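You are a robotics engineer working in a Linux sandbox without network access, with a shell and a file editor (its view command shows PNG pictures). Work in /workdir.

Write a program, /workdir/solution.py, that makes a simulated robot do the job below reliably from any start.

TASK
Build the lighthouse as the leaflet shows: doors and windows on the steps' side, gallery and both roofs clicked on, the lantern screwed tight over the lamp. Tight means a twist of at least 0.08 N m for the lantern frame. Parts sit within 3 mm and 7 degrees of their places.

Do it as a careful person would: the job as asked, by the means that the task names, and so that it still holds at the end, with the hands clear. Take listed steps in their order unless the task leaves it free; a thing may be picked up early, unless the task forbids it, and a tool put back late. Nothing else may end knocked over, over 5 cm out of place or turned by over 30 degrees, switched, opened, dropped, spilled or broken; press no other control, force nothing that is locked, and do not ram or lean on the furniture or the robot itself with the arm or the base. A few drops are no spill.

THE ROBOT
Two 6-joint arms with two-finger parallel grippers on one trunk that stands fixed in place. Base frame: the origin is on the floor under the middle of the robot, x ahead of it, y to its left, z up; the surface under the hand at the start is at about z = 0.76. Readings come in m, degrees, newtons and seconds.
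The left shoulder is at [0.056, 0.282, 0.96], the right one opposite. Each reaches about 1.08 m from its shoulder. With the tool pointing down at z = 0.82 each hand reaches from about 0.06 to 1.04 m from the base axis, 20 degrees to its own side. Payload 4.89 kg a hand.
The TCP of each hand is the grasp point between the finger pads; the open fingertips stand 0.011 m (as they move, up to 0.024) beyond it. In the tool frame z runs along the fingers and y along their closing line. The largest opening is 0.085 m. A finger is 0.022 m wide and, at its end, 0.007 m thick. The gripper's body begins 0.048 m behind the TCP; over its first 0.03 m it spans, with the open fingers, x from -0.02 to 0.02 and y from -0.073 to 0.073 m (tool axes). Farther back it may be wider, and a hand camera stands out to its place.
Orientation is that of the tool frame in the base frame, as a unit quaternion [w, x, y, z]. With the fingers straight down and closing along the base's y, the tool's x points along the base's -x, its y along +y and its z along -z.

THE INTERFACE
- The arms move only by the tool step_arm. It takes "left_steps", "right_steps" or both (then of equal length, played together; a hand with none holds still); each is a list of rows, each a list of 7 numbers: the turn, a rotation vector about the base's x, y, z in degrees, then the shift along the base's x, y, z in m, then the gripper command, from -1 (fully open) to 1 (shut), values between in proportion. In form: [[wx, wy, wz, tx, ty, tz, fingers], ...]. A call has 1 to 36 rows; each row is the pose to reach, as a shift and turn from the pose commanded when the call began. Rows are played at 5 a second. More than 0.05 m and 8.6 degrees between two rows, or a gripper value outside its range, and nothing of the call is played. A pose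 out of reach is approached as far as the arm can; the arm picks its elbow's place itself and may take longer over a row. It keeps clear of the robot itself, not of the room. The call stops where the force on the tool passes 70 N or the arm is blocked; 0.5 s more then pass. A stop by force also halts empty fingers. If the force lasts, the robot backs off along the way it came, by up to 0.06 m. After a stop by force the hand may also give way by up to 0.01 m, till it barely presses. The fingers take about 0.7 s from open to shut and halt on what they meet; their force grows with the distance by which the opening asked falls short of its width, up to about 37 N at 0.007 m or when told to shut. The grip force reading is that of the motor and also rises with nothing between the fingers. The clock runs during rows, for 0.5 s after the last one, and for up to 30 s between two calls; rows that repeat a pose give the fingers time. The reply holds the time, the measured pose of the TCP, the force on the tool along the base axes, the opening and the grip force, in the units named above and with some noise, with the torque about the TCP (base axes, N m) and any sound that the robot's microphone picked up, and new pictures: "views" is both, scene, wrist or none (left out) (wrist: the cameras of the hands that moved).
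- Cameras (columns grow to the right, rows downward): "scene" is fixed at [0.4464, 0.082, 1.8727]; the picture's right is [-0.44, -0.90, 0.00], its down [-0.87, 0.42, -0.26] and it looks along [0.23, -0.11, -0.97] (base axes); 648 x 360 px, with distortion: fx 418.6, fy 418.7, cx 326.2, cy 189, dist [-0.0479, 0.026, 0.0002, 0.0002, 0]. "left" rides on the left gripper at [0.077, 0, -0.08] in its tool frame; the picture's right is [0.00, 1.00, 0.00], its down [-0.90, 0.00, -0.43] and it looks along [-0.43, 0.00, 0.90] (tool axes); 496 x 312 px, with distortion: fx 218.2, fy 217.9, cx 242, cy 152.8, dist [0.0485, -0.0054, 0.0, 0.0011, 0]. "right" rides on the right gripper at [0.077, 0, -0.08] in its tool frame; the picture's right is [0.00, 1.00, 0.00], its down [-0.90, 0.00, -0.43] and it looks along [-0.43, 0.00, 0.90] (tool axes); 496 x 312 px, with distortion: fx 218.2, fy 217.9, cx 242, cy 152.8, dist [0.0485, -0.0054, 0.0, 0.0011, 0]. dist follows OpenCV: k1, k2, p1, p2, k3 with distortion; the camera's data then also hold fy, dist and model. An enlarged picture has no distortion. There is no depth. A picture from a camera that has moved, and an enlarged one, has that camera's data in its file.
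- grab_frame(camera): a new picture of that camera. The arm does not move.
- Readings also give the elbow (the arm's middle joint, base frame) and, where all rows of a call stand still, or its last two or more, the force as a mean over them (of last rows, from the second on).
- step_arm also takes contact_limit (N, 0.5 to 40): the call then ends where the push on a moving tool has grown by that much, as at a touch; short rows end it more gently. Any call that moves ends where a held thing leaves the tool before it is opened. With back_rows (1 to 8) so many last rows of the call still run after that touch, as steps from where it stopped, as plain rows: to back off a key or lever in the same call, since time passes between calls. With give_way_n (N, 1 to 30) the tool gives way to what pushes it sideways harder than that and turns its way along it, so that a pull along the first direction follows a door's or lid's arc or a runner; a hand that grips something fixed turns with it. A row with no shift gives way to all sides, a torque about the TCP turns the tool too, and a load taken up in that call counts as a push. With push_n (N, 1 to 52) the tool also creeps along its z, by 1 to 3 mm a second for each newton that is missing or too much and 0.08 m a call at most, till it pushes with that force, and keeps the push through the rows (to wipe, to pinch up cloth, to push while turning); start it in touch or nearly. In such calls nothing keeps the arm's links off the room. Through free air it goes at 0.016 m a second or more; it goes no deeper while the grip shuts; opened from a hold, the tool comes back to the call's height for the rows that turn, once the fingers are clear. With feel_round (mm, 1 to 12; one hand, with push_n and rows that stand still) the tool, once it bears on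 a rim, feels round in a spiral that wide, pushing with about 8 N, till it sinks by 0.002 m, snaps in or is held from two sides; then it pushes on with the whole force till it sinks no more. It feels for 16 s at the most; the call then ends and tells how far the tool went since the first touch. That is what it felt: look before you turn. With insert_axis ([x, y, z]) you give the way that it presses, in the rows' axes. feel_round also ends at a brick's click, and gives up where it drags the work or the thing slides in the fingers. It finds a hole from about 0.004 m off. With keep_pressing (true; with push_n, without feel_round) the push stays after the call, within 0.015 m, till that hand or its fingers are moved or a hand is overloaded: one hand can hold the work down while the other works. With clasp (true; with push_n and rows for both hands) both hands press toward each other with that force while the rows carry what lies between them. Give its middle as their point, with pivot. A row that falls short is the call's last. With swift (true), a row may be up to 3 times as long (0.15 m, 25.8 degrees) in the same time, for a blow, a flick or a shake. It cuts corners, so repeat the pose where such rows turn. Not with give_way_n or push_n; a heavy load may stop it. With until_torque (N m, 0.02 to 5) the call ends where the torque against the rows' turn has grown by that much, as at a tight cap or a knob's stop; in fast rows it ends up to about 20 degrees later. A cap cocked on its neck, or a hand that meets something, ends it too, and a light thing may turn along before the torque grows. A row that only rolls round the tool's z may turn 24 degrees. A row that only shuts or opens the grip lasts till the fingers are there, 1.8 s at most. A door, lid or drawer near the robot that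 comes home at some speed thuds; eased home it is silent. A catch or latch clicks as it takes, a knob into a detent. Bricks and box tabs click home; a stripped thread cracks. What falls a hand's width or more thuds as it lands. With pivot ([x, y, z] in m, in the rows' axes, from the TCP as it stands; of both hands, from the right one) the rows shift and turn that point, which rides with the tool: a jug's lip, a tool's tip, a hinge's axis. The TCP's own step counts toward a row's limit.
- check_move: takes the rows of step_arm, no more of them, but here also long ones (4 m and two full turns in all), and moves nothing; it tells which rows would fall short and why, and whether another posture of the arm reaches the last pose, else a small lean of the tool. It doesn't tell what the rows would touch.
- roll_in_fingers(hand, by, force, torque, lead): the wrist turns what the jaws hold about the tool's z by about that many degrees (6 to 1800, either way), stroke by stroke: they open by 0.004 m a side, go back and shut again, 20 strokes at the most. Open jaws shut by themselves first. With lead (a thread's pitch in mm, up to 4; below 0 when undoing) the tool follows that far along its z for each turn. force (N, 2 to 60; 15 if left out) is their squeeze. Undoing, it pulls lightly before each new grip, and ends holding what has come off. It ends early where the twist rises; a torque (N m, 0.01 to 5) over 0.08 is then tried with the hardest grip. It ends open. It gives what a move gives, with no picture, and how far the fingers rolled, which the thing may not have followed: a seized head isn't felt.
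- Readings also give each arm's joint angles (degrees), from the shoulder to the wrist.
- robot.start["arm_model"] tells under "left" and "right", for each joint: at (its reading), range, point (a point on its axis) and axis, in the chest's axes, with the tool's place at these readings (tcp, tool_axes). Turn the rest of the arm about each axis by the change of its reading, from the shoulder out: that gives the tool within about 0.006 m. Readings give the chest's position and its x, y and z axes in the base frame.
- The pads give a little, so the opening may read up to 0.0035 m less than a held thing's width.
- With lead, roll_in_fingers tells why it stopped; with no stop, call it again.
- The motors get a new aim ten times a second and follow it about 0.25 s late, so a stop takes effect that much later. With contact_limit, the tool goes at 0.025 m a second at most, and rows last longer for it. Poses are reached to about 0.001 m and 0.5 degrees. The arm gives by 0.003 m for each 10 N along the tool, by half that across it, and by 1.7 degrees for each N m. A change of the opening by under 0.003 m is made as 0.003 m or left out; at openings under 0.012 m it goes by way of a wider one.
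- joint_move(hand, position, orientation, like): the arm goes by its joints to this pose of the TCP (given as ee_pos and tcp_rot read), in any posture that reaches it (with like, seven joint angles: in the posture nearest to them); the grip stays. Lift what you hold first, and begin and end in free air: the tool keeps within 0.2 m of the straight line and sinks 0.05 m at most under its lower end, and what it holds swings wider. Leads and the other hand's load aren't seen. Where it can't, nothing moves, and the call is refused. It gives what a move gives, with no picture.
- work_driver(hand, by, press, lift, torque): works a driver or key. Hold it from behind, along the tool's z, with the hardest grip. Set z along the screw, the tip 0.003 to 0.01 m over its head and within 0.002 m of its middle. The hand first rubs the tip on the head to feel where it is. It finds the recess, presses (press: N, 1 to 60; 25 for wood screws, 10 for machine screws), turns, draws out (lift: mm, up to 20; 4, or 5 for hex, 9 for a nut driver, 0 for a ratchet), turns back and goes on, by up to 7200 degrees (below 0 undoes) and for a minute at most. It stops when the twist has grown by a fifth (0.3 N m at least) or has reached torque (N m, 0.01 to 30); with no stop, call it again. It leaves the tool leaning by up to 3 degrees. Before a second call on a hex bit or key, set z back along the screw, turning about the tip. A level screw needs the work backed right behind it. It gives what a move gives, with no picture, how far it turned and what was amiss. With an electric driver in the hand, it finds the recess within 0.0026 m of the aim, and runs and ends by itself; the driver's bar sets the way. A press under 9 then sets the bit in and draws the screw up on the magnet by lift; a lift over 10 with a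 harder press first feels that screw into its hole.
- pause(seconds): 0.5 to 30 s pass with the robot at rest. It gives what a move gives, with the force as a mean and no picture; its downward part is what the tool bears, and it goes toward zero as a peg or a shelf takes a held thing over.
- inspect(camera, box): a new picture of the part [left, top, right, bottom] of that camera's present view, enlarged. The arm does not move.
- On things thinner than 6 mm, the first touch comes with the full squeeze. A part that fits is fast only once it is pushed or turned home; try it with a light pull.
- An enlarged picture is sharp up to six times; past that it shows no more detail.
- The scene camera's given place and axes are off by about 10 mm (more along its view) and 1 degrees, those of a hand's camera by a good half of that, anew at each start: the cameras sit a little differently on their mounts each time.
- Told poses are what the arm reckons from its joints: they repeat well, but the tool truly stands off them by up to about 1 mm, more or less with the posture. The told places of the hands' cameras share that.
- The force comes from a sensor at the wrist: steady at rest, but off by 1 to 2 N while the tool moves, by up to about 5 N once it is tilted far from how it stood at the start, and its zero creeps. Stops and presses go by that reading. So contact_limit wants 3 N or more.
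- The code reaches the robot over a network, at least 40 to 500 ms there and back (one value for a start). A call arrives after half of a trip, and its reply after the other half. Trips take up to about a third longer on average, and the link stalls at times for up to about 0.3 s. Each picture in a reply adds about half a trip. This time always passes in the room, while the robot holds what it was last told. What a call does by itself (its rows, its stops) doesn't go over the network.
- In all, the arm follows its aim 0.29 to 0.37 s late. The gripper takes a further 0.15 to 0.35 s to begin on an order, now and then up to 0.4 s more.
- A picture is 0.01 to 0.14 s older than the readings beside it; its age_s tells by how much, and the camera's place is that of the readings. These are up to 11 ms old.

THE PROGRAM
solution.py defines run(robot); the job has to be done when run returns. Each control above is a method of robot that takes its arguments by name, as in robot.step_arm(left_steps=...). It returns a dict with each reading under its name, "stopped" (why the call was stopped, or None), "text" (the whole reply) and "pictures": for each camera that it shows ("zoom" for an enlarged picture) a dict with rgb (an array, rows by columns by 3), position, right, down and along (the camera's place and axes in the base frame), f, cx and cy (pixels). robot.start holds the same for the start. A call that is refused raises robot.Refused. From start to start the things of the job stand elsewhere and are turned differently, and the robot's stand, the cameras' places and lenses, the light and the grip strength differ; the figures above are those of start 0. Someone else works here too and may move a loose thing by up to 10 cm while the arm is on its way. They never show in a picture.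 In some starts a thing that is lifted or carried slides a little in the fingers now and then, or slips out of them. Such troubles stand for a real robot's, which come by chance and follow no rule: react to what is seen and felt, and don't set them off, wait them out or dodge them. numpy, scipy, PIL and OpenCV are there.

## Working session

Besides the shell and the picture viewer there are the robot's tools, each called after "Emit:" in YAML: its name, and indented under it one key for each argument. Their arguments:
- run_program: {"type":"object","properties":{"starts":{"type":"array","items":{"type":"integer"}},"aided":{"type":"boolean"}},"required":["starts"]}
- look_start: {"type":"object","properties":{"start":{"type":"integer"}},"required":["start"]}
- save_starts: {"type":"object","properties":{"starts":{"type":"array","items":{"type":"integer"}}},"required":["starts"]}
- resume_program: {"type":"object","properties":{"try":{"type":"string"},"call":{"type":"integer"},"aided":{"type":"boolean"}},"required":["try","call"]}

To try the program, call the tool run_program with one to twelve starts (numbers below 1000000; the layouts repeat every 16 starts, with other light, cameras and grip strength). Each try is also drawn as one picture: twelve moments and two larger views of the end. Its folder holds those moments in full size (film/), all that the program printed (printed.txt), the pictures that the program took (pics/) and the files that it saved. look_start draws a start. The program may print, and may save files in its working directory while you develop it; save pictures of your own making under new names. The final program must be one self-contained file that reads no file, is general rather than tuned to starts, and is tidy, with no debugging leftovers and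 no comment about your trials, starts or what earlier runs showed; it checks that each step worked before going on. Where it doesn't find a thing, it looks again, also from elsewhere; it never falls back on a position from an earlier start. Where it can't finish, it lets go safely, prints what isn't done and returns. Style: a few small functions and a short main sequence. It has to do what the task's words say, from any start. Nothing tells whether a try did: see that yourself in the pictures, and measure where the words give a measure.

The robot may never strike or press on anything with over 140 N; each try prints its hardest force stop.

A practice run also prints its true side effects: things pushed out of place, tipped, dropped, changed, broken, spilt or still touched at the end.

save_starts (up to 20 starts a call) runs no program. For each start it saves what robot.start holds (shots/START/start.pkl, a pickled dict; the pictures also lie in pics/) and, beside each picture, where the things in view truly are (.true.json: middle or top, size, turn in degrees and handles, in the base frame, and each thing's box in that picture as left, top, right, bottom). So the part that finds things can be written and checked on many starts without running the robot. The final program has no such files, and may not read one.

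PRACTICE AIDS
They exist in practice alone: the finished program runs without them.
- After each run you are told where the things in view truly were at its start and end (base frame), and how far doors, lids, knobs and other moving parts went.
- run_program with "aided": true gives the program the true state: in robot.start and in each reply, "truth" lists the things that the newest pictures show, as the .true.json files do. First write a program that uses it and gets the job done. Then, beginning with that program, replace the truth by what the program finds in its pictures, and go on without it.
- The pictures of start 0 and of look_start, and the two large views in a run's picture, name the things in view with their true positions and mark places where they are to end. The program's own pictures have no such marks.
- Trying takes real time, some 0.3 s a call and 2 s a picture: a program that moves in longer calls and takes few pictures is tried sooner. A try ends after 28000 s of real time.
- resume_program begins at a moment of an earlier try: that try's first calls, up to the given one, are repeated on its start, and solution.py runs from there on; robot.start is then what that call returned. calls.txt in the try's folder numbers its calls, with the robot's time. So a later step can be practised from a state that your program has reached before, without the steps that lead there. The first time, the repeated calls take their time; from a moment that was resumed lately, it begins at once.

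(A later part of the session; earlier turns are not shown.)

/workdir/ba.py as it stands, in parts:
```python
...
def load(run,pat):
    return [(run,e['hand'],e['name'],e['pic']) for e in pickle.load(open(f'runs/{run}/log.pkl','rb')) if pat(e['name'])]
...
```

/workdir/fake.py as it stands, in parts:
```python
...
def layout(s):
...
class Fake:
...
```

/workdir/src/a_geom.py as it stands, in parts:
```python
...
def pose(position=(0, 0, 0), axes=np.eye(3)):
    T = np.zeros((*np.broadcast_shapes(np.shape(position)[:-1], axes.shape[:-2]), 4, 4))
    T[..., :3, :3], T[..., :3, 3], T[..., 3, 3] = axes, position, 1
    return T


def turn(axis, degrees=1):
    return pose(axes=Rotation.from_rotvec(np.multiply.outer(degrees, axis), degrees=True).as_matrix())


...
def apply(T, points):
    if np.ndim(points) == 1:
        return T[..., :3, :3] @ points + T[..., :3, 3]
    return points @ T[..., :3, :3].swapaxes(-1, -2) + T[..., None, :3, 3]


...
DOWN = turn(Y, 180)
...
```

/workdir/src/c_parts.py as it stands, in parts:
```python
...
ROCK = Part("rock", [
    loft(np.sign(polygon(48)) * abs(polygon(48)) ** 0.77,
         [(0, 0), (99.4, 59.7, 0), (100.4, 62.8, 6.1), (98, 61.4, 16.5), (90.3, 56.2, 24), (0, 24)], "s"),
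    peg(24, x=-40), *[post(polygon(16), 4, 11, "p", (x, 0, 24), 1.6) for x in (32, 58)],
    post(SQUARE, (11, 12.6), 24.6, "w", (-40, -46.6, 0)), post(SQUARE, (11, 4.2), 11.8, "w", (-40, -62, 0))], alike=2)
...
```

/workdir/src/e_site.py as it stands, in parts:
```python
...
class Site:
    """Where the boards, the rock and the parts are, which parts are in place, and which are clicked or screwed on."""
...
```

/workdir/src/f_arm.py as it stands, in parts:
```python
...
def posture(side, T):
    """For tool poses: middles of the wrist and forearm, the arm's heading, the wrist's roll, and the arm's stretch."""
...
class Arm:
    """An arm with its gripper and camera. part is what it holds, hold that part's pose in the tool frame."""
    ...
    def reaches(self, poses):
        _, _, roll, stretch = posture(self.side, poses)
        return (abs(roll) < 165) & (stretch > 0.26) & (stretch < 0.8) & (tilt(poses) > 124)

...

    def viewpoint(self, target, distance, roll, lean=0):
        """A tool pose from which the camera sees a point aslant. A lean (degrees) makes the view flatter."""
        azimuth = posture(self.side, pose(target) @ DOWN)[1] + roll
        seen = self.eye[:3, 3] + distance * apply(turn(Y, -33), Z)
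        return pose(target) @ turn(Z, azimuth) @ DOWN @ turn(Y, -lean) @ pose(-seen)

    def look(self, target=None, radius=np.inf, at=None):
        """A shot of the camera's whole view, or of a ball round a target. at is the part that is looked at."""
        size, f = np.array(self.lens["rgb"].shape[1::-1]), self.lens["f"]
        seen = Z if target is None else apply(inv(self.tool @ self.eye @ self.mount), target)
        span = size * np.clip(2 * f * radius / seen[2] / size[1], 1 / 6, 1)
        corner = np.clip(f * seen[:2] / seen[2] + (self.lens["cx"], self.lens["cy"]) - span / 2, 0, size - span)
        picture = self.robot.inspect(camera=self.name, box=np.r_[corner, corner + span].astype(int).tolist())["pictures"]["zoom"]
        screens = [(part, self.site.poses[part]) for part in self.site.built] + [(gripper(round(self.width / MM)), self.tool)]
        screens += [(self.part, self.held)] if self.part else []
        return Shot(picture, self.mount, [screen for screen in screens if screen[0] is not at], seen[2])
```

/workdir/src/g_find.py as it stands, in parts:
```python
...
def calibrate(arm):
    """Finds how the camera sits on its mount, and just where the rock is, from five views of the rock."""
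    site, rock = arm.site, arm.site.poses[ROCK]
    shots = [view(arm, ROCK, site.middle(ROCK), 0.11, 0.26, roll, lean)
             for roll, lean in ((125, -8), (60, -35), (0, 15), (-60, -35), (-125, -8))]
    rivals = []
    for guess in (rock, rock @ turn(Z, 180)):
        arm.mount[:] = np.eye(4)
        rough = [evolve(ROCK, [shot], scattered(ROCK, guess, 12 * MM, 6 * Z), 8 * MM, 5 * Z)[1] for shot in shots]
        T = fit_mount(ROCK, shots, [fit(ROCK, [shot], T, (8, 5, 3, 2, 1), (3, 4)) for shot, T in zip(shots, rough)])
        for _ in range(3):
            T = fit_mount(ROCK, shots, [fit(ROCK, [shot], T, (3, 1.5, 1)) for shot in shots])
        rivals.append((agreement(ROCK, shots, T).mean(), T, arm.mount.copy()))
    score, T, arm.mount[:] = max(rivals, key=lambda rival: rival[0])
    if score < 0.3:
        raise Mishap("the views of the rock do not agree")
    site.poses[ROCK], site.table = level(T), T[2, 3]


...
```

```bash
cd /workdir && cat src/h_job.py; cat trace.py
```

```text
# ---------------------------------------------------------------- choosing a grip

def grip_at(width, twist, pitch, height, depth):
    """A part's pose in the tool frame. The fingertips pass its axis at this height by this depth."""
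    tips = pose(np.multiply.outer(height, Z)) @ turn(Z, twist) @ DOWN @ turn(Y, pitch)
    return inv(tips @ pose(np.multiply.outer(depth - fingertips(width), Z)))


def jaw_lines(part, first=0):
    return zip(np.tile(part.widths, 2), first + np.arange(2 * len(part.widths)) * 180 / len(part.widths))


def room_to_take(arm, ground, poses, width):
    return np.min([arm.room(ground, poses @ pose(-back * Z), width) for back in (0, APPROACH / 2, APPROACH)], 0)


def straight_grip(arm, part, goals):
    """The best grip along a part's axis that also reaches one of these poses: hold, width and that pose."""
    site, options = arm.site, []
    here, there = Ground(site, part), Ground(site, part, part.base)
    for (width, twist), higher in product(jaw_lines(part), (0, 2.5 * MM)):
        hold = grip_at(width, twist, 0, part.band[0] + higher, 0)
        grasp, ends = site.poses[part] @ inv(hold), goals @ inv(hold)
        take = room_to_take(arm, here, grasp[None], width)[0]
        room = np.minimum(take, arm.room(there, ends, width)) if take else [0]
        rolls = posture(arm.side, np.r_[[arm.tool, grasp], ends])[2]
        rolling = abs(rolls[1] - rolls[0]) + abs(rolls[2:] - rolls[1]) + abs(rolls[2:])
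        for i in np.flatnonzero(room):
            score = np.sqrt(room[i]) - rolling[i] / 2000 - 200 * higher + 10 * width + chance.normal(0, 0.03)
            options.append((score, hold, width, goals[i]))
    return max(options, key=lambda option: option[0])[1:] if options else None


def any_grips(arm, part):
    """Grips from any side that leave room for the hand: score, hold and width, the best first."""
    T, ground, options = arm.site.poses[part], Ground(arm.site, part), []
    low = part.band[0] / 3
    axis = np.outer(np.linspace(low, part.band[1], 20), Z)
    for width, twist in jaw_lines(part, np.degrees(np.arctan2(T[2, 1], T[2, 0])) * (len(part.widths) > 4)):
        if abs((T @ turn(Z, twist))[2, 1]) < 0.55:
            holds = grip_at(width, twist, *chance.uniform((-180, low, -4 * MM), (180, part.band[1], 14 * MM), (500, 3)).T)
            x, _, z = np.moveaxis(apply(holds, axis), -1, 0)
            bite = ((abs(x) < PAD - MM) & (z < fingertips(width) - MM)).mean(1) * (part.band[1] - low)
            firm = bite > min(8 * MM, 0.6 * (part.band[1] - low))
            room = room_to_take(arm, ground, T @ inv(holds[firm]), width)
            slant = abs((T @ turn(Z, twist))[2, 1])
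            options += [(np.sqrt(r) + 40 * b - 3 * slant, hold, width) for r, b, hold in zip(room, bite[firm], holds[firm]) if r]
    return sorted(options, key=lambda option: -option[0])


def free_spots(site, part):
    """Points on the boards that are well clear of the other parts, and not far from this one."""
    spots = np.concatenate([apply(T, chance.uniform((-0.08, -0.11, 0.009), (0.08, 0.11, 0.009), (200, 3))) for T in site.boards])
    gaps = np.min([norm((spots - site.middle(other))[:, :2], axis=1) - other.radius for other in site.poses if other is not part], 0)
    return spots[np.argsort(0.12 * norm(spots - site.middle(part), axis=1) - np.minimum(gaps, 0.07))[:40]]


def way_to_set_down(arm, part, grips):
    """The grip, and the pose on a board, that bring a part nearest to standing: hold, width and that pose."""
    ground, spots = Ground(arm.site, part), free_spots(arm.site, part)
    squat = 2 * part.middle[2] < part.widths.min()
    for tipped in (0, 25, 48, 90) if squat else (0, 90):
        options = []
        for score, hold, width in grips:
            lean = leaning((DOWN @ hold)[:3, 2])
            if abs(norm(lean) - tipped) < 56 and len(options) < 150:
                goals = resting(part, spots, turn(unit(lean) * tipped - lean) @ DOWN @ hold)
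                room = arm.room(ground, goals @ inv(hold), width)
                scores = score + np.sqrt(room) + tilt(goals @ inv(hold)) / 100 - goals[:, 0, 2]
                options += [(scores[i], hold, width, goals[i]) for i in np.flatnonzero(room > 1)[:10]]
        if options:
            return max(options, key=lambda option: option[0])[1:]
    raise Mishap("there is no room for the hand")


# ---------------------------------------------------------------- handling

def grasp(arm, part, hold, width):
    """Closes the fingers on a part, once a last look has shown it still to be there."""
    site, goal = arm.site, arm.site.poses[part] @ inv(hold)
    arm.opening = width + GAP
    arm.travel(goal @ pose(-APPROACH * Z))
    arm.ease(goal @ pose(-APPROACH * Z))
    if norm(apply(measure(arm, part, site.poses[part]), part.middle) - site.middle(part)) > 3 * MM:
        raise Mishap("it has moved")
    try:
        arm.ease(goal)
        arm.jaws(0)
        if not -4.5 * MM < arm.width - width < 2.5 * MM:
            raise Mishap("the fingers did not close on it as they should")
    except Mishap:
        arm.let_go()
        raise
    arm.part, arm.hold = part, inv(arm.tool) @ site.poses[part]


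def lift(arm):
    arm.move(raised(arm.tool, 0.03), 0.01)


def measure_hold(arm):
    arm.hold = inv(arm.tool) @ measure(arm, arm.part, arm.held)


def line_up(arm, goal):
    """Brings the held part down to a pose, correcting sideways as it goes."""
    arm.ease(raised(goal, 4 * MM) @ inv(arm.hold))
    for above in (2 * MM, 0):
        arm.move(pose((raised(goal, above) - arm.held)[:3, 3] * (0.75, 0.75, 1)) @ arm.tool)


def touch_down(arm, goal):
    """Lowers the held part slowly until it bears, at most to a little below a pose. Returns how far above that it is."""
    arm.move(raised(arm.tool, goal[2, 3] - arm.held[2, 3] - 4 * MM), 1.2 * MM, contact_limit=3)
    return arm.held[2, 3] - goal[2, 3]


def set_down(arm, goal):
    lift(arm)
    arm.travel(raised(goal, 0.03) @ inv(arm.hold))
    try:
        measure_hold(arm)
    finally:
        arm.ease(raised(goal, 8 * MM) @ inv(arm.hold))
        touch_down(arm, goal)
        arm.let_go()


def take_aim(arm, goal):
    """Measures the held part and its base from beside its seat, and returns the goal moved over that base."""
    site, part = arm.site, arm.part
    arm.travel(raised(goal, part.entry + 0.02) @ inv(arm.hold) @ pose(-0.045 * X))
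    measure_hold(arm)
    try:
        site.poses[part.base] = measure(arm, part.base, site.poses[part.base], (2, 3, 4, 5), goal[:3, 3])
    except Mishap:
        site.built = [other for other in site.built if other is not part.base]
        raise
    return pose(site.seat(part)[:3, 3], goal[:3, :3])


def insert(arm, goal):
    """Sets the held part on its base. Where it only meets the rim, it is tried a little to each side."""
    part = arm.part
    lift(arm)
    for ring_size in (0.7 * MM, 1.4 * MM):
        goal = take_aim(arm, goal)
        arm.travel(raised(goal, part.entry + 0.02) @ inv(arm.hold))
        for x, y in [(0, 0), *polygon(6) * ring_size]:
            line_up(arm, pose([x, y, part.entry + 2 * MM]) @ goal)
            if touch_down(arm, goal) > MM:
                arm.press(6)
            if arm.held[2, 3] - goal[2, 3] < 0.65 * part.entry:
                return
            arm.move(raised(arm.tool, 4 * MM))
    raise Mishap("it does not go onto its base")


def click(arm):
    for newtons in (18, 28, 40):
        if "snap" not in arm.sounds:
            arm.press(newtons)
    if "snap" not in arm.sounds:
        raise Mishap("it did not click")
    arm.site.fast.add(arm.part)


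def swing(arm, centre, degrees, step=8, **options):
    """Turns the tool about the vertical through a point."""
    angles = np.linspace(0, degrees, int(abs(degrees) / step) + 2)[1:]
    return arm.play(pose(centre) @ turn(Z, angles) @ pose(-centre) @ arm.tool, **options)


def regrip(arm, centre, roll):
    """Lets the held part stand, and takes it again with the wrist at another roll."""
    T = arm.held
    arm.jaws(arm.width + GAP)
    terms = arm.terms(arm.tool)
    arm.follow([[*centre[:2], terms[2], 0, 0, terms[5] + roll - posture(arm.side, arm.tool)[2]]])
    arm.move(pose((centre - arm.tool[:3, 3]) * (0.75, 0.75, 0)) @ arm.tool)
    arm.jaws(0)
    arm.hold = inv(arm.tool) @ T


def screw(arm):
    """Turns the held part clockwise, stroke by stroke, until twice running the twist has passed TIGHT."""
    centre, stops = arm.held[:3, 3], 0
    for _ in range(18):
        if posture(arm.side, arm.tool)[2] < -110:
            regrip(arm, centre, 160)
        stroke = min(posture(arm.side, arm.tool)[2] + 160, 159)
        stopped = swing(arm, arm.held[:3, 3], -stroke, push_n=4, until_torque=TIGHT)
        stops = stops + 1 if "torque" in (stopped or "") else 0
        if stops == 2:
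            return arm.site.fast.add(arm.part)
    raise Mishap("it does not get tight")


def twists(arm):
    """Looks at the tower from the side, and returns how far each drum is turned from the rock."""
    site = arm.site
    arm.opening = OPEN
    arm.travel(arm.viewpoint(site.middle(MIDDLE), 0.28, chance.uniform(-30, 30), 25))
    shift = (measure(arm, GALLERY, site.poses[GALLERY], (3, 4)) - site.poses[GALLERY])[:3, 3]
    for part in (WIDE, MIDDLE, NARROW):
        site.poses[part] = pose(-shift) @ measure(arm, part, pose(shift) @ site.poses[part], (2, 3, 4))
    return np.array([site.twist(part) for part in (WIDE, MIDDLE, NARROW)])


def untwist(arm):
    """Tightening drags each drum round within the play of its peg. Turning the gallery back and forth shares that out."""
    site = arm.site
    for _ in range(4):
        turned = twists(arm)
        if abs(turned).max() < 4.5:
            return
        centre = site.poses[GALLERY][:3, 3]
        hold = inv(pose(centre) @ turn(Z, posture(arm.side, pose(centre) @ DOWN)[1]) @ inv(grip_at(GALLERY.widths[0], 0, 0, GALLERY.band[0], 0)))
        grasp(arm, GALLERY, hold @ site.poses[GALLERY], GALLERY.widths[0])
        swing(arm, centre, 9 - turned[-1], 3)
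        swing(arm, centre, -11, 3)
        arm.let_go()
    raise Mishap("the drums stay twisted")


# ---------------------------------------------------------------- the job

TIGHT = 0.22  # N m


def one_of(arms, y):
    """The arm on this side of the rock, once the other has made way."""
    left, right = arms
    arm, other = (left, right) if y > 0 else (right, left)
    other.park()
    return arm


def insist(step, *variants):
    """Tries a step with one set of arguments after another, until it works."""
    for variant in variants[:-1]:
        try:
            return step(*variant)
        except Mishap as trouble:
            print(f"Trying again: {trouble}.")
    return step(*variants[-1])


def get_bearings(arm, x, y):
    arm.site.poses.pop(ROCK, None)
    spot_rock(arm, x, y)
    calibrate(arm)


def first_survey(arm):
    shots = side_shots(arm)
    arm.site.boards.append(find_board(arm, shots))
    arm.sightings = sightings(arm, shots)


def search(site, arms, part):
    """Looks over the table anew, first on the side of the arm that last worked, until a part is seen."""
    for arm in sorted(arms, key=lambda arm: -arm.readings["t"]):
        one_of(arms, arm.side)
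        arm.sightings = sightings(arm, side_shots(arm))
        assign(site, arms)
        if any(other is part and score > 0.35 and T is site.poses.get(part) for score, other, T in arm.sightings):
            return
    if part not in site.poses:
        raise Mishap("it is not to be seen")


def add(site, arms, part):
    """One go at a part: it ends in its place, or else standing on a board if it lay awkwardly."""
    if part not in site.poses:
        search(site, arms, part)
    arm = one_of(arms, (site.middle(part) - site.middle(ROCK))[1])
    examine(arm, part)
    if not (site.is_seated(part) and (part in site.fast or not (part.clicks or part is FRAME))):
        seats = site.seat(part) @ turn(Z, np.arange(part.ways) * 360 / part.ways)
        grip = straight_grip(arm, part, seats)
        hold, width, goal = grip or way_to_set_down(arm, part, any_grips(arm, part))
        grasp(arm, part, hold, width)
        if not grip:
            return set_down(arm, goal)
        arm.sounds = ""
        insert(arm, goal)
        if part.clicks:
            click(arm)
        if part is FRAME:
            screw(arm)
        arm.let_go()
        site.poses[part] = measure(arm, part, site.poses[part])
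        if not site.is_seated(part):
            raise Mishap("it does not sit as it should")
    site.poses[part] = pose([*site.poses[part][:2, 3], site.seat(part)[2, 3]]) @ turn(Z, yaw(site.poses[part]))
    site.built.append(part)
    if part is FRAME:
        insist(untwist, [arm], [arm])


def free_hand(arm):
    if arm.part:
        set_down(arm, way_to_set_down(arm, arm.part, [(0, arm.hold, arm.width)])[2])


def build(site, arms):
    for arm in arms:
        insist(get_bearings, *[(one_of(arms, arm.side), x, y) for x, y in ((0.62, 0), (0.55, -0.15), (0.68, 0.15))])
        insist(first_survey, [arm], [arm], [arm])
    assign(site, arms)
    goes = Counter()
    while site.loose() and goes[site.loose()[0]] < 10:
        part = site.loose()[0]
        goes[part] += 1
        try:
            for arm in arms:
                free_hand(arm)
            add(site, arms, part)
        except Mishap as trouble:
            print(f"The {part.name}: {trouble}.")


def run(robot):
    site = Site()
    arms = Arm(robot, site, "left", 1), Arm(robot, site, "right", -1)
    for step, *arguments in [(build, site, arms), *((step, arm) for step in (free_hand, Arm.park) for arm in arms)]:
        try:
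            step(*arguments)
        except Mishap as trouble:
            print(f"Gave up: {trouble}.")
    missing = ", ".join(part.name for part in LEAFLET_ORDER if part not in site.built or not site.is_seated(part))
    print(f"Not done: {missing}." if missing else "The lighthouse is built.")


# ---------------------------------------------------------------- development tracing (not part of the final program)
import pickle, time
np.set_printoptions(precision=2, suppress=True, linewidth=200)
TRACE = dict(log=[], truth={}, arm=None, scores=[])
TRUE_NAMES = {'lighthouse rock': ROCK, 'brick plinth': PLINTH, 'wide tower drum': WIDE, 'middle tower drum': MIDDLE, 'narrow tower drum': NARROW, 'little lamp': LAMP, 'cottage': COTTAGE, 'gallery': GALLERY, 'lantern frame': FRAME, 'pointed lantern roof': CAP, 'cottage roof': ROOF}
def _show(T): return f"{(T[:3,3]/MM).round(1)} yaw {yaw(T):.1f} tilt {tilt(T):.1f}"
def _wrap(name, after):
    inner = globals()[name]
    def outer(*a, **k):
        TRACE['scores'].clear()
        try: r = inner(*a, **k)
        except Mishap as e:
            print(f"  #{len(TRACE['log'])} {name} FAILED {e}", np.array(TRACE['scores'][-6:])); raise
        t = after(r, *a)
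        if t: print(f"  #{len(TRACE['log'])} {name}", t)
        return r
    globals()[name] = outer
def _keep(name, value):
    inner = globals()[name]
    def outer(*a):
        r = inner(*a); TRACE['scores'].append(value(r)); return r
    globals()[name] = outer
_keep('evidence', float); _keep('front_found', lambda r: r[1]); _keep('agreement', lambda r: r.mean() if len(r) else 0)
_wrap('calibrate', lambda r, arm: f"{arm.name} {_show(arm.site.poses[ROCK])} mount {arm.mount[:3,3]/MM} {rotation(arm.mount)} {np.array(TRACE['scores'])}")
_wrap('find_board', lambda r, *a: _show(r))
_wrap('assign', lambda r, site, arms: ' '.join(f"{p.name[:6]}:{s:.2f}{(T[:2,3]*100).round().astype(int)}/{tilt(T):.0f}" for arm in arms for s, p, T in arm.sightings if site.poses.get(p) is T))
_wrap('examine', lambda r, arm, p: f"{p.name} {_show(arm.site.poses[p])} lead/ev {np.array(TRACE['scores'][-7::2])}")
_wrap('measure', lambda r, arm, p, T, *a: f"{p.name[:6]} d {(r-T)[:3,3]/MM} {rotation(r@inv(T))} {TRACE['scores'][-1]:.2f}")
_wrap('grasp', lambda r, arm, p, hold, w: f"w {arm.width/MM:.1f} {tool_terms(arm.tool)[3:]} off {(arm.hold-hold)[:3,3]/MM}")
_wrap('line_up', lambda r, arm, g: f"{(arm.held-g)[:3,3]/MM} {rotation(arm.held@inv(g))}")
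_wrap('touch_down', lambda r, arm, g: f"{(arm.held-g)[:3,3]/MM} F {arm.readings[arm.name+'_force']}")
_wrap('twists', lambda r, *a: str(r))
_wrap('swing', lambda r, arm, c, d, *a: f"{d:.0f} z {arm.held[2,3]/MM:.1f} M {arm.readings[arm.name+'_moment']} F {arm.readings[arm.name+'_force']} {(r or '')[:90]}")
_press = Arm.press
def _traced_press(arm, n):
    _press(arm, n); print(f"  #{len(TRACE['log'])} press {n} {(arm.held-arm.site.seat(arm.part))[:3,3]/MM} F {arm.readings[arm.name+'_force']} {arm.sounds}")
Arm.press = _traced_press
_run = run
def run(robot):
    class Logged:
        start, Refused = robot.start, robot.Refused
        def __getattr__(self, name):
            def call(**k):
                r = getattr(robot, name)(**k); TRACE['log'].append((name, k, r)); return r
            return call
    TRACE['log'].clear()
    try: _run(Logged())
    finally:
        if not hasattr(robot, 'verdict'): pickle.dump((robot.start, TRACE['log']), open('log.pkl', 'wb'))
```

```bash
cd /workdir && cat fake.py dv.py
```

```text
# rough local stand-in for the robot: logic tests only
exec(open('/workdir/dv.py').read())
RGB=dict(w=(225,220,210),n=(30,32,90),r=(200,38,30),k=(42,40,38),y=(225,170,25),s=(150,142,122),p=(222,185,125),c=(20,80,155))
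RGBA=np.array([RGB[c] for c in PAINTS],float)
TABLE=Shape([post(SQUARE,(300,1000),1,'c')])
def layout(s):
    th={}
    for f in [f for k in (0,16,32) for f in glob.glob(f'/workdir/shots/{s%16+k}/pics/*.true.json')]:
        for t in json.load(open(f))['things']: th[t['name'],t['centre'][1]>0.05 and 'board' in t['name']]=t
    boards=[pose([*t['centre'][:2],.76])@turn(Z,t['yaw']+90) for (n,_),t in th.items() if 'board' in n]
    P={}
    for (n,_),t in th.items():
        if n not in NAMES: continue
        p=NAMES[n]; c=np.array(t['centre']); T=turn(Z,t['yaw'])
        if t['tilt']>3:
            B=min(boards,key=lambda B:norm(B[:3,3]-c)); q=apply(inv(B),c)[:2]; k=np.argmax(abs(q)-(.12,.155)); out=B[:3,k]*np.sign(q[k])
            T=turn(np.cross(Z,out),t['tilt'])@T; T=pose(c-apply(T,p.middle))@T; T[2,3]+=.76-apply(T,p.corners)[:,2].min()
        else: T=pose([*c[:2],t['foot_top_z'][0]])@T
        P[p]=T
    return boards,P
def render(items,C,f,cx,cy,W=496,H=312,S=2):
    f,cx,cy=f*S,(cx+.5)*S-.5,(cy+.5)*S-.5; W*=S;H*=S
    zb=np.zeros((H,W),np.float32); im=np.zeros((H,W,3),np.float32)+(170,135,95)
    for shape,T in items:
        tri=apply(inv(C)@T,shape.triangles); n=np.tile(shape.normal,(2,1))@T[:3,:3].T
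        col=RGBA[np.tile(shape.paint,2)]*(.72+.28*n@unit(np.array([.3,.4,1])))[:,None]
        pix=tri[...,:2]*f/np.maximum(tri[...,2:],1e-3)+(cx,cy); behind=(tri[...,2]<.005)
        ok=(np.linalg.det(tri)<-1e-13)&~behind.all(1)&(behind.any(1)|((pix.max(1)>0).all(1)&(pix.min(1)<(W,H)).all(1)))
        if shape.radius>.12 and shape.paint[0]==3: ok&=~behind.any(1)
        Mi=inv(tri[ok].swapaxes(1,2))
        for M,p,b,c in zip(Mi,pix[ok],behind[ok].any(1),col[ok]):
            x0,y0=(0,0) if b else np.clip(p.min(0),0,(W,H)).astype(int); x1,y1=(W,H) if b else np.clip(p.max(0)+2,0,(W,H)).astype(int)
            M=M.astype(np.float32); u=(np.arange(x0,x1,dtype=np.float32)-np.float32(cx))/np.float32(f); v=(np.arange(y0,y1,dtype=np.float32)[:,None]-np.float32(cy))/np.float32(f)
            w=[M[i,0]*u+(M[i,1]*v+M[i,2]) for i in range(3)]; d=w[0]+w[1]+w[2]
            m=(w[0]>=0)&(w[1]>=0)&(w[2]>=0)&(d>zb[y0:y1,x0:x1]); zb[y0:y1,x0:x1][m]=d[m]; im[y0:y1,x0:x1][m]=c
    im=cv2.GaussianBlur(cv2.resize(im,None,fx=1/S,fy=1/S,interpolation=cv2.INTER_AREA),(0,0),.7)
    return (im+np.random.normal(0,2,im.shape)).clip(0,255).astype(np.uint8)
@lru_cache(None)
def hulls(shape): return [ConvexHull(s).equations for s in shape.solids if np.ptp(s,axis=0).min()>2.5*MM]
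def inside(shape,T,pts,slack=.3*MM):
    q=apply(inv(T),pts); q=q[norm(q-shape.middle,axis=1)<shape.radius]
    return len(q) and any(((q@E[:,:3].T+E[:,3]).max(1)<-slack).any() for E in hulls(shape))
class Fake:
    class Refused(Exception): pass
    def __init__(s,seed,moves=0,slips=0,slides=0):
        s.rng=np.random.default_rng(seed); s.boards,s.P=layout(seed); s.t=0; s.moves,s.slips,s.slides=moves,slips,slides; s.n=0; s.pics=0
        st=pickle.load(open(f'/workdir/shots/{seed%16}/start.pkl','rb')); s.T={h:quat(st[h+'_ee_pos'],st[h+'_tcp_rot']) for h in ('left','right')}
        s.eye={h:inv(s.T[h])@told_place(st['pictures'][h]) for h in s.T}; s.lens=st['pictures']; s.start=st
        s.mount={h:pose(s.rng.normal(size=3)*4*MM)@turn(s.rng.normal(size=3)*.4) for h in s.T}
        s.w={h:.085 for h in s.T}; s.held={h:None for h in s.T}; s.fast=set(); s.turned=0; s.events=[]; s.keep=[]
        back=max(apply(B,BOARD.corners)[:,0].max() for B in s.boards)+.03; R=s.P[ROCK]
        s.leaf=(Shape([post(SQUARE,(2,210),335,'w')]),pose([max(back,R[0,3]+.11),R[1,3],.76])@turn(Y,36))
        s.front=min(min(apply(B,BOARD.corners)[:,0].min() for B in s.boards)-.06,.5)
    def ev(s,*a): s.events.append(a[0]); print('   [world %.0fs]'%s.t,*a)
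    def things(s): return [(TABLE,pose([s.front+.3,0,.759])),s.leaf,*[(BOARD,B) for B in s.boards],*s.P.items()]
    def seat(s,p): return s.P[ROCK]@p.seat
    def onseat(s,p,T=None):
        T=s.P[p] if T is None else T; d=(T-s.seat(p))[:3,3]; return p is ROCK or (norm(d[:2])<3*MM and d[2]<p.entry-MM and tilt(T)<6)
    def floor(s,p,T,push):
        S=s.seat(p); d=norm((T-S)[:2,3]); per=360/p.ways if p.ways>2 else 180 if p in (ROOF,COTTAGE) else 90
        if d<.02 and tilt(T)<15 and s.onseat(p.base) and T[2,3]>S[2,3]-.02:
            tol={CAP:.55,FRAME:1,LAMP:1.2}.get(p,1.7 if push else .8)*MM
            if T[2,3]>S[2,3]+p.entry-1.5*MM and (d>tol or (p.ways<3 and abs(wrap(yaw(T)-yaw(S),per))>6)): return S[2,3]+p.entry
            if p.clicks and p not in s.fast and push<22: return S[2,3]+1.5*MM
            return S[2,3]+(max(4.5-s.turned/240,0)*MM if p is FRAME else 0)
        c=apply(T,p.corners); m=apply(T,p.middle); g=s.ground(m)
        return T[2,3]+g-c[:,2].min() if tilt(T)<8 or tilt(T)>40 or g==.76 else T[2,3]+.76-c[:,2].min()
    def ground(s,m):
        if inside(ROCK,s.P[ROCK],np.array([[*m[:2],.78]])): return .784
        return .769 if any((abs(apply(inv(B),m)[:2])<(.12,.155)).all() for B in s.boards) else .76
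    def settle(s,p,T):
        if s.onseat(p,T): S=s.seat(p); T=level(T); T[:2,3]=S[:2,3]; s.P[p]=T; return
        com=p.skin.mean(0)*(0,0,1); E=p.hull.equations; dirs=unit(s.rng.normal(size=(1,3))*.01-T[2,:3])
        for _ in range(300):
            k=(p.corners-com)@dirs[0]; c=p.corners[k.argmax()]-com; dirs=unit(dirs-.02*unit(c-k.max()*dirs[0]))
        n=E[(E[:,:3]@dirs[0]).argmax(),:3]; m=apply(T,p.middle); R=pose(axes=T[:3,:3]); R=turn(-leaning(-R[:3,:3]@n))@R
        for i in range(200):
            q=m+s.rng.normal(size=3)*i*.0004
            if all(o is p or norm((apply(s.P[o],o.middle)-q)[:2])>p.radius+o.radius*.9 for o in s.P if o is not ROCK) and len({s.ground(q+p.radius*np.r_[d,0]) for d in polygon(8)})==1 and s.front+.03<q[0]<s.leaf[1][0,3]-p.radius: break
        T=pose(q-apply(R,p.middle))@R; T[2,3]+=s.ground(q)-apply(T,p.corners)[:,2].min(); s.P[p]=T
    def bump(s,h,T):
        pts=np.r_[apply(T,gripper_points(round(s.w[h]/MM))),(posture(1 if h=='left' else -1,T)[0][:,None]+BALL*.9).reshape(-1,3)]
        if (pts[:,2]<.7597).any(): return 'table'
        mine=s.held[h] and s.held[h][0]
        for sh,P in s.things()[1:]:
            if sh is mine or (sh is GALLERY and mine in (None,LAMP,FRAME) and norm((T-P)[:2,3])<.006 and s.onseat(sh)): continue
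            if inside(sh,P,pts,1.8*MM if sh in LEAFLET_ORDER else .3*MM): return getattr(sh,'name','leaflet')
            if mine and sh not in (mine.base,BOARD,ROCK) and norm((s.P[mine]-s.seat(mine))[:2,3])>.005 and inside(sh,P,apply(T@s.held[h][1],mine.skin[:200]),MM): return 'held part on '+getattr(sh,'name','leaflet')
    def fingers(s,h,w):
        T=s.T[h]
        if s.held[h]:
            if w>s.w[h]: p=s.held[h][0]; s.held[h]=None; s.w[h]=w; (p is GALLERY and p in s.fast) or (tilt(s.P[p])>8 and s.ev('released tilted',p.name,tilt(s.P[p])), s.settle(p,s.P[p]))
            return
        if w<s.w[h]:
            best=None
            for p in LEAFLET_ORDER:
                q=apply(inv(T)@s.P[p],np.r_[p.skin,p.edge_points]); q=q[(abs(q[:,0])<.011)&(q[:,2]<fingertips(s.w[h]*.8))&(q[:,2]>-.015)&(abs(q[:,1])<s.w[h]/2+.002)]
                if len(q)>3 and np.ptp(q[:,1])>w and (not best or np.ptp(q[:,1])>np.ptp(best[1][:,1])): best=p,q
            if best:
                p,q=best; H=inv(T)@s.P[p]; H[1,3]-=apply(H,Z*.01)[1]; w=min(np.ptp(q[:,1]),p.widths.max()); s.held[h]=[p,H]
        s.w[h]=w
    def step_arm(s,contact_limit=None,push_n=None,until_torque=None,**kw):
        (h,rows),=kw.items(); h=h[:-6]; rows=np.array(rows); T0=s.T[h]; stop=None; heard=''; s.n+=1; side=1 if h=='left' else -1
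        poses=[pose(T0[:3,3]+r[3:6])@turn(r[:3])@pose(axes=T0[:3,:3]) for r in rows]
        for A,B in zip([T0]+poses,poses):
            if norm((A-B)[:3,3])>.05 or norm(rotation(B@inv(A)))>8.6: raise s.Refused('row too long')
        if len(rows)>36 or abs(rows[:,6]).max()>1: raise s.Refused('rows')
        s.fingers(h,(1-rows[0,6])*.0425)
        if norm(rows[-1,:3])>1 and not until_torque: poses[-1]=pose(s.rng.normal(size=3)*.3*MM)@poses[-1]
        for B in poses:
            A=s.T[h]; d=norm((A-B)[:3,3]); n=int(d/(.5*MM if contact_limit==3 else 3*MM if contact_limit else .02))+1; s.t+=max(.2,d/.025 if contact_limit else 0)
            _,_,roll,st=posture(side,B)
            if abs(roll)>175 or abs(roll-posture(side,A)[2])>30 or st>.817: s.ev('LIMIT',roll,st); stop='blocked'; break
            for k in np.arange(1,n+1)/n:
                T=pose(A[:3,3]+(B-A)[:3,3]*k)@turn(rotation(B@inv(A))*k)@pose(axes=A[:3,:3]); hit=s.bump(h,T) if T[2,3]<1.12 else None
                if hit and not s.bump(h,s.T[h]): s.ev('touch' if contact_limit else 'COLLISION',hit); stop='force'; break
                if s.held[h]:
                    p,H=s.held[h]; Q=T@H; dy=wrap(yaw(Q)-yaw(s.P[p]))
                    if p is GALLERY and p in s.fast:
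                        for i,o in enumerate((NARROW,MIDDLE,WIDE,PLINTH)):
                            s.P[o]=s.P[o]@turn(Z,dy); rel=wrap(yaw(s.P[o])-yaw(s.P[o.base])); dy=rel-np.clip(rel,-3.7,3.7)
                    if p is FRAME and push_n and s.onseat(p,Q):
                        s.turned-=dy
                        if s.turned>1080:
                            s.fast.add(p); stop='the torque rose'; s.turned=1080
                            for i,o in enumerate((PLINTH,WIDE,MIDDLE,NARROW)): s.P[o]=s.seat(o)@turn(Z,-3.7*(i+1))
                    z=s.floor(p,Q,push_n or 0)
                    if push_n:
                        T[2,3]+=z-Q[2,3]
                        if p.clicks and p not in s.fast and abs(z-s.seat(p)[2,3])<1e-6: s.fast.add(p); heard='\nheard: snap'
                    elif Q[2,3]<z-1e-5 and T[2,3]<s.T[h][2,3]-1e-5:
                        T[2,3]+=z-Q[2,3]; stop='force'
                        if not contact_limit: s.ev('unguarded contact',p.name)
                    s.P[p]=T@H
                s.T[h]=T
                if stop: break
            if s.held[h] and not (stop or contact_limit or push_n) and d>.005:
                p,H=s.held[h]
                if s.rng.random()<s.slips:
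                    s.held[h]=None; s.w[h]=0; stop='the held thing left the tool'; Q=s.P[p]
                    s.settle(p,nudge(Q,s.rng.normal(size=3)*.02,s.rng.normal(size=3)*min((Q[2,3]-.77)*10,1.5),p.middle)); s.ev('slip',p.name,tilt(s.P[p]),s.P[p][:3,3])
                elif s.rng.random()<s.slides:
                    s.held[h][1]=H=pose(s.rng.normal(size=3)*(.0015,0,.001)+Z*.002)@turn(Y,s.rng.normal()*5)@H; s.P[p]=s.T[h]@H; s.ev('slide',p.name)
            if not s.held[h] and s.moves:
                for p in LEAFLET_ORDER:
                    if norm(apply(s.P[p],p.middle)-s.T[h][:3,3])<.11 and not s.onseat(p) and s.rng.random()<s.moves:
                        s.settle(p,pose(np.r_[unit(s.rng.normal(size=2))*s.rng.uniform(.03,.1),0])@s.P[p]); s.ev('moved',p.name)
            if stop: break
        s.t+=.8; r=dict(stopped=stop,text='x'+heard,t=s.t)
        for k,T in s.T.items():
            r.update({k+'_ee_pos':T[:3,3].round(4).tolist(),k+'_tcp_rot':np.roll(Rotation.from_matrix(T[:3,:3]).as_quat(),1).round(3).tolist(),k+'_gripper_width':round(s.w[k],4),k+'_force':[0,0,0],k+'_moment':[0,0,0]})
        return r
    def inspect(s,camera,box):
        l,t,r,b=box; assert 0<=l<r<=496 and 0<=t<b<=312,box
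        L=s.lens[camera]; k=min(496/(r-l),312/(b-t)); f,cx,cy=L['f']*k,(L['cx']-l+.5)*k-.5,(L['cy']-t+.5)*k-.5; C=s.T[camera]@s.eye[camera]; s.t+=.4; s.pics+=1
        rgb=render(s.things()+[(gripper(round(s.w[camera]/MM)),s.T[camera])],C@s.mount[camera],f,cx,cy); s.keep=(s.keep+[rgb])[-24:]
        return dict(pictures=dict(zoom=dict(rgb=rgb,f=f,cx=cx,cy=cy,position=C[:3,3],right=C[:3,0],down=C[:3,1],along=C[:3,2])))
    def verdict(s):
        bad=[p.name for p in LEAFLET_ORDER if not s.onseat(p) or abs((s.P[p]-s.seat(p))[2,3])>.002 or (p.ways<3 and abs(wrap(yaw(s.P[p])-yaw(s.seat(p)),360/p.ways))>7) or ((p.clicks or p is FRAME) and p not in s.fast)]
        return f"{'OK' if not bad else 'BAD '+str(bad)} t={s.t:.0f} calls={s.n} pics={s.pics} {dict(Counter(s.events))}"
if __name__=='__main__':
    if os.environ.get('TRACE'): exec(open('/workdir/trace.py').read())
    for seed in sys.argv[1].split(','):
        t0=time.time(); robot=Fake(int(seed),*map(float,sys.argv[2:])); chance=np.random.default_rng(0)
        try: run(robot)
        finally: print('==',seed,robot.verdict(),'%.0fs'%(time.time()-t0),flush=True); montage([k[::2,::2] for k in robot.keep],f'/workdir/v/f{seed}.png',6)
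# dev helpers on top of src/
import glob,pickle,json,sys,time,os
for f in sorted(glob.glob('/workdir/src/*.py')): exec(compile(open(f).read(),f,'exec'))
from PIL import Image
np.set_printoptions(precision=2,suppress=True,linewidth=200)
NAMES={'lighthouse rock':ROCK,'brick plinth':PLINTH,'wide tower drum':WIDE,'middle tower drum':MIDDLE,'narrow tower drum':NARROW,'little lamp':LAMP,'cottage':COTTAGE,'gallery':GALLERY,'lantern frame':FRAME,'pointed lantern roof':CAP,'cottage roof':ROOF}
def draw(shot,items,scale=1,text=None):
    im=cv2.resize(shot.rgb.clip(0,255).astype(np.uint8),None,fx=scale,fy=scale,interpolation=cv2.INTER_CUBIC)
    for shape,T in items:
        idx,pix,ac,pa=visible_edges(shot,shape,T)
        for p in pix: cv2.circle(im,tuple(np.round((p+.5)*scale-.5).astype(int).tolist()),0 if scale<=1.5 else 1,(0,255,0),-1)
    if text: cv2.putText(im,text,(3,14),0,.45,(255,0,255),1)
    return im
PAL=np.array([(255,255,255),(60,0,160),(255,0,0),(0,0,0),(255,255,0),(130,130,130),(200,150,90),(0,130,255)],float)
def paints(shot): return (np.einsum('phw,pc->hwc',shot.shares%2,PAL)*np.where(shot.shares[0]<0,.5,1)[...,None]).astype(np.uint8)
def montage(ims,out='v/a.png',cols=3):
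    h=max(i.shape[0] for i in ims);w=max(i.shape[1] for i in ims)
    W=np.zeros((h*((len(ims)+cols-1)//cols),w*cols,3),np.uint8)
    for k,i in enumerate(ims): W[(k//cols)*h:(k//cols)*h+i.shape[0],(k%cols)*w:(k%cols)*w+i.shape[1]]=i
    Image.fromarray(W).save(out)
def truth(s):
    T={}
    for f in glob.glob(f'/workdir/shots/{s%16}/pics/*.true.json')+glob.glob(f'/workdir/shots/{s%16+16}/pics/*.true.json'):
        for t in json.load(open(f))['things']:
            if t['name'] in NAMES: T[NAMES[t['name']]]=t
    return T
def wrap(a,p=360): return (a+p/2)%p-p/2
def quat(p,q): return pose(p,Rotation.from_quat(np.roll(q,-1)).as_matrix())
```

```bash
cd /workdir && export OMP_NUM_THREADS=1 OPENBLAS_NUM_THREADS=1 && cat > t_reach.py <<'E'
exec(open('/workdir/fake.py').read().split("if __name__")[0])
rob=Fake(0); site=Site(); arms=Arm(rob,site,'left',1),Arm(rob,site,'right',-1)
rocks=[layout(s)[1][ROCK][:3,3] for s in range(16)]
print(np.array(rocks)[:,:2].T)
for roll in (130,100,70,30,0,-30,-70,-100,-130):
    row=[]
    for lean in (-33,-20,-8,5,15):
        r=np.array([[posture(a.side,a.viewpoint(p+.017*Z,.26,roll*a.side,lean))[k] for k in (2,3)] for a in arms for p in rocks])
        row.append('%.2f/%3.0f'%(r[:,1].max(),abs(r[:,0]).max()))
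    print(roll,row)
E
python t_reach.py; python - <<'E'
import pickle,numpy as np
s=pickle.load(open('/workdir/shots/0/start.pkl','rb'))
print(s['arm_model']['left'])
E
```

```text
[[ 0.7   0.64  0.68  0.77  0.67  0.69  0.7   0.82  0.67  0.62  0.63  0.72  0.77  0.65  0.73  0.72]
 [ 0.06 -0.03  0.01 -0.07 -0.02 -0.01  0.14 -0.05  0.15  0.08  0.12  0.09  0.03  0.01 -0.05  0.01]]
130 ['0.69/126', '0.75/128', '0.81/131', '0.88/136', '0.93/140']
100 ['0.76/ 90', '0.78/ 96', '0.81/101', '0.84/108', '0.86/114']
70 ['0.85/ 57', '0.82/ 64', '0.80/ 71', '0.79/ 78', '0.78/ 84']
30 ['0.95/ 22', '0.87/ 26', '0.80/ 30', '0.73/ 35', '0.68/ 38']
0 ['0.98/  0', '0.89/  0', '0.80/  0', '0.71/  0', '0.64/  0']
-30 ['0.97/ 22', '0.88/ 26', '0.80/ 30', '0.71/ 35', '0.65/ 39']
-70 ['0.89/ 57', '0.84/ 65', '0.80/ 71', '0.76/ 79', '0.73/ 85']
-100 ['0.81/ 90', '0.81/ 96', '0.81/101', '0.81/109', '0.82/115']
-130 ['0.73/126', '0.77/128', '0.81/131', '0.86/136', '0.90/141']
{'at': [1.44, 4.95, 0.0, 97.65, 102.63, 89.99, 1.48], 'range': [[-170.0, 170.0], [-95.0, 112.0], [0.0, 0.0], [2.0, 164.0], [-66.0, 273.0], [-170.0, 170.0], [-175.0, 175.0]], 'point': [[0.06, 0.42, 0.0], [0.0565, 0.282, 0.0], [0.0565, 0.282, 0.0], [0.0965, 0.4121, 0.4234], [0.4789, 0.4025, 0.3379], [0.4757, 0.2755, 0.3379], [0.5758, 0.273, 0.238]], 'axis': [[0.0, 0.0, -1.0], [0.0252, 0.9997, 0.0], [0.0, 0.0, 0.0], [0.0252, 0.9997, 0.0], [-0.0252, -0.9997, 0.0], [0.9997, -0.0252, 0.0005], [-0.0005, 0.0002, 1.0]], 'slides': [False, False, False, False, False, False, False], 'tcp': [0.5758, 0.2729, 0.0959], 'tool_axes': [[-1.0, -0.0007, -0.0005], [-0.0007, 1.0, -0.0002], [0.0005, -0.0002, -1.0]]}
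```

```bash
cd /workdir && export OMP_NUM_THREADS=1 OPENBLAS_NUM_THREADS=1 && python - <<'E'
import re
p='src/f_arm.py'; s=open(p).read()
a=s.index('    def viewpoint'); b=s.index('    def look')
s=s[:a]+'''    def viewpoint(self, target, distance, roll, lean=0):
        """A tool pose in reach from which the camera sees a point aslant. A lean (degrees) makes the view flatter."""
        changes = np.array(sorted(product(range(-30, 31, 10), range(-32, 33, 4)), key=lambda c: abs(c[0]) + 2 * abs(c[1])))
        azimuth = posture(self.side, pose(target) @ DOWN)[1] + roll + changes[:, 0]
        seen = self.eye[:3, 3] + distance * apply(turn(Y, -33), Z)
        poses = pose(target) @ turn(Z, azimuth) @ DOWN @ turn(Y, -lean - changes[:, 1]) @ pose(-seen)
        return poses[self.reaches(poses).argmax()]

'''+s[b:]
open(p,'w').write(s)
p='src/g_find.py'; s=open(p).read()
s=s.replace("((125, -8), (60, -35), (0, 15), (-60, -35), (-125, -8))","((125, -33), (60, -5), (0, 12), (-60, -5), (-125, -33))")
open(p,'w').write(s)
E
TRACE=1 timeout 560 python fake.py 0 2>&1 | tail -60
```

```text
  #127 grasp w 50.0 [ -0.08  -0.08 -91.13] off [ 0.06 -0.05  0.03]
  #131 measure wide d d [ 0.14  0.35 -0.09] [ 0.23 -0.13  0.34] 0.72
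  #132 measure plinth d [-0.2   0.01 -0.  ] [ 0. -0.  0.] 0.70
  #136 line_up [-0.08 -0.02 -0.03] [ 0.    0.05 -0.02]
  #137 touch_down [-0.08 -0.02 -0.13] F [0, 0, 0]
  #140 measure wide d d [ 0.13  0.09 -0.06] [ 0.12 -0.11  0.09] 0.77
  #146 examine middle drum [638.  277.  769.1] yaw -159.3 tilt 0.0 lead/ev [63.45  0.59  0.59  0.57]
  #149 measure middle d [-0.16 -0.23 -0.31] [-0.03  0.05  0.27] 0.74
  #151 grasp w 43.4 [   0.     -0.   -129.33] off [0.   0.01 0.05]
  #155 measure middle d [ 0.07  0.25 -0.14] [ 0.09 -0.1   0.23] 0.76
  #156 measure wide d d [-0.08 -0.06 -0.  ] [0. 0. 0.] 0.75
  #160 line_up [0.07 0.02 0.02] [-0.06 -0.05  0.02]
  #161 touch_down [ 0.07  0.02 -0.18] F [0, 0, 0]
  #164 measure middle d [ 0.03 -0.05  0.1 ] [ 0.15 -0.06 -0.13] 0.70
  #170 examine FAILED it is not where it was seen [0.12 0.27 0.05 0.18 0.02 0.13]
The narrow drum: it is not where it was seen.
  #176 assign narrow:0.47[84 19]/133 galler:0.60[89 -4]/143 lamp:0.75[ 66 -35]/5 lanter:0.75[ 81 -39]/1 pointe:0.69[ 73 -22]/27
  #183 examine FAILED it is not where it was seen [0.04 0.17 0.02 0.1  0.02 0.15]
The narrow drum: it is not where it was seen.
  #189 assign narrow:0.51[65 50]/3 galler:0.60[89 -4]/143 lamp:0.75[ 66 -35]/5 lanter:0.75[ 81 -39]/1 pointe:0.69[ 73 -22]/27
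  #195 examine narrow drum [648.  496.  769.2] yaw -102.1 tilt 0.0 lead/ev [109.4    0.62   0.59   0.61]
  #198 measure narrow d [-0.06  0.18 -0.09] [ 0.12  0.01 -0.17] 0.80
  #200 grasp w 36.8 [  0.     0.   107.98] off [-0.   -0.01 -0.08]
  #204 measure narrow d [-0.04 -0.09 -0.25] [-0.04  0.05 -0.08] 0.80
  #205 measure middle d [-0.13 -0.36  0.  ] [ 0. -0. -0.] 0.67
  #209 line_up [ 0.02 -0.01  0.06] [-0.05  0.04  0.02]
  #210 touch_down [ 0.02 -0.01 -0.24] F [0, 0, 0]
  #213 measure narrow d [0.03 0.23 0.31] [ 0.07 -0.04 -0.31] 0.73
  #222 examine FAILED it is not where it was seen [0.02 0.28 0.01 0.24 0.04 0.3 ]
The gallery: it is not where it was seen.
  #228 assign galler:0.60[87  0]/142 lamp:0.74[ 66 -35]/1 lanter:0.74[ 81 -39]/3 pointe:0.70[ 73 -22]/26
  #235 examine FAILED it is not where it was seen [0.04 0.29 0.01 0.23 0.04 0.29]
The gallery: it is not where it was seen.
  #242 assign galler:0.60[88 -2]/144 lamp:0.75[ 66 -35]/5 lanter:0.74[ 81 -39]/3 pointe:0.69[ 73 -22]/23
  #249 examine FAILED it is not where it was seen [0.04 0.3  0.01 0.24 0.04 0.29]
The gallery: it is not where it was seen.
  #256 assign galler:0.60[88 16]/120 lamp:0.75[ 66 -35]/3 lanter:0.73[ 81 -39]/2 pointe:0.66[ 71 -22]/78
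  #263 examine FAILED it is not where it was seen [0.01 0.25 0.01 0.27 0.01 0.25]
The gallery: it is not where it was seen.
  #269 assign galler:0.60[88 16]/120 lamp:0.75[ 66 -35]/3 lanter:0.73[ 81 -39]/2 pointe:0.66[ 71 -22]/78
  #276 assign galler:0.60[86 17]/130 lamp:0.75[ 66 -35]/3 lanter:0.74[ 81 -39]/2 pointe:0.69[ 73 -22]/25
  #283 examine gallery [886.  156.7 780.6] yaw -155.0 tilt 163.1 lead/ev [ inf 0.26 0.26 0.26]
The gallery: there is no room for the hand.
   [world 565s] LIMIT 133.8659331107683 0.8242386855773945
  #284 examine FAILED the left arm did not get where it was sent []
The gallery: the left arm did not get where it was sent.
   [world 576s] LIMIT -135.49856393193147 0.8188978259584738
  #289 examine FAILED the left arm did not get where it was sent []
The gallery: the left arm did not get where it was sent.
   [world 587s] LIMIT 123.60969450752819 0.8201311648782232
  #294 examine FAILED the left arm did not get where it was sent []
The gallery: the left arm did not get where it was sent.
   [world 597s] LIMIT -134.34999012827606 0.8180638072310139
  #299 examine FAILED the left arm did not get where it was sent []
The gallery: the left arm did not get where it was sent.
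   [world 608s] LIMIT 124.68821262216508 0.8195465079402287
  #304 examine FAILED the left arm did not get where it was sent []
The gallery: the left arm did not get where it was sent.
Not done: gallery, lamp, lantern frame, pointed roof.
== 0 BAD ['gallery', 'lamp', 'lantern frame', 'pointed roof'] t=613 calls=195 pics=110 {'LIMIT': 5} 118s
```

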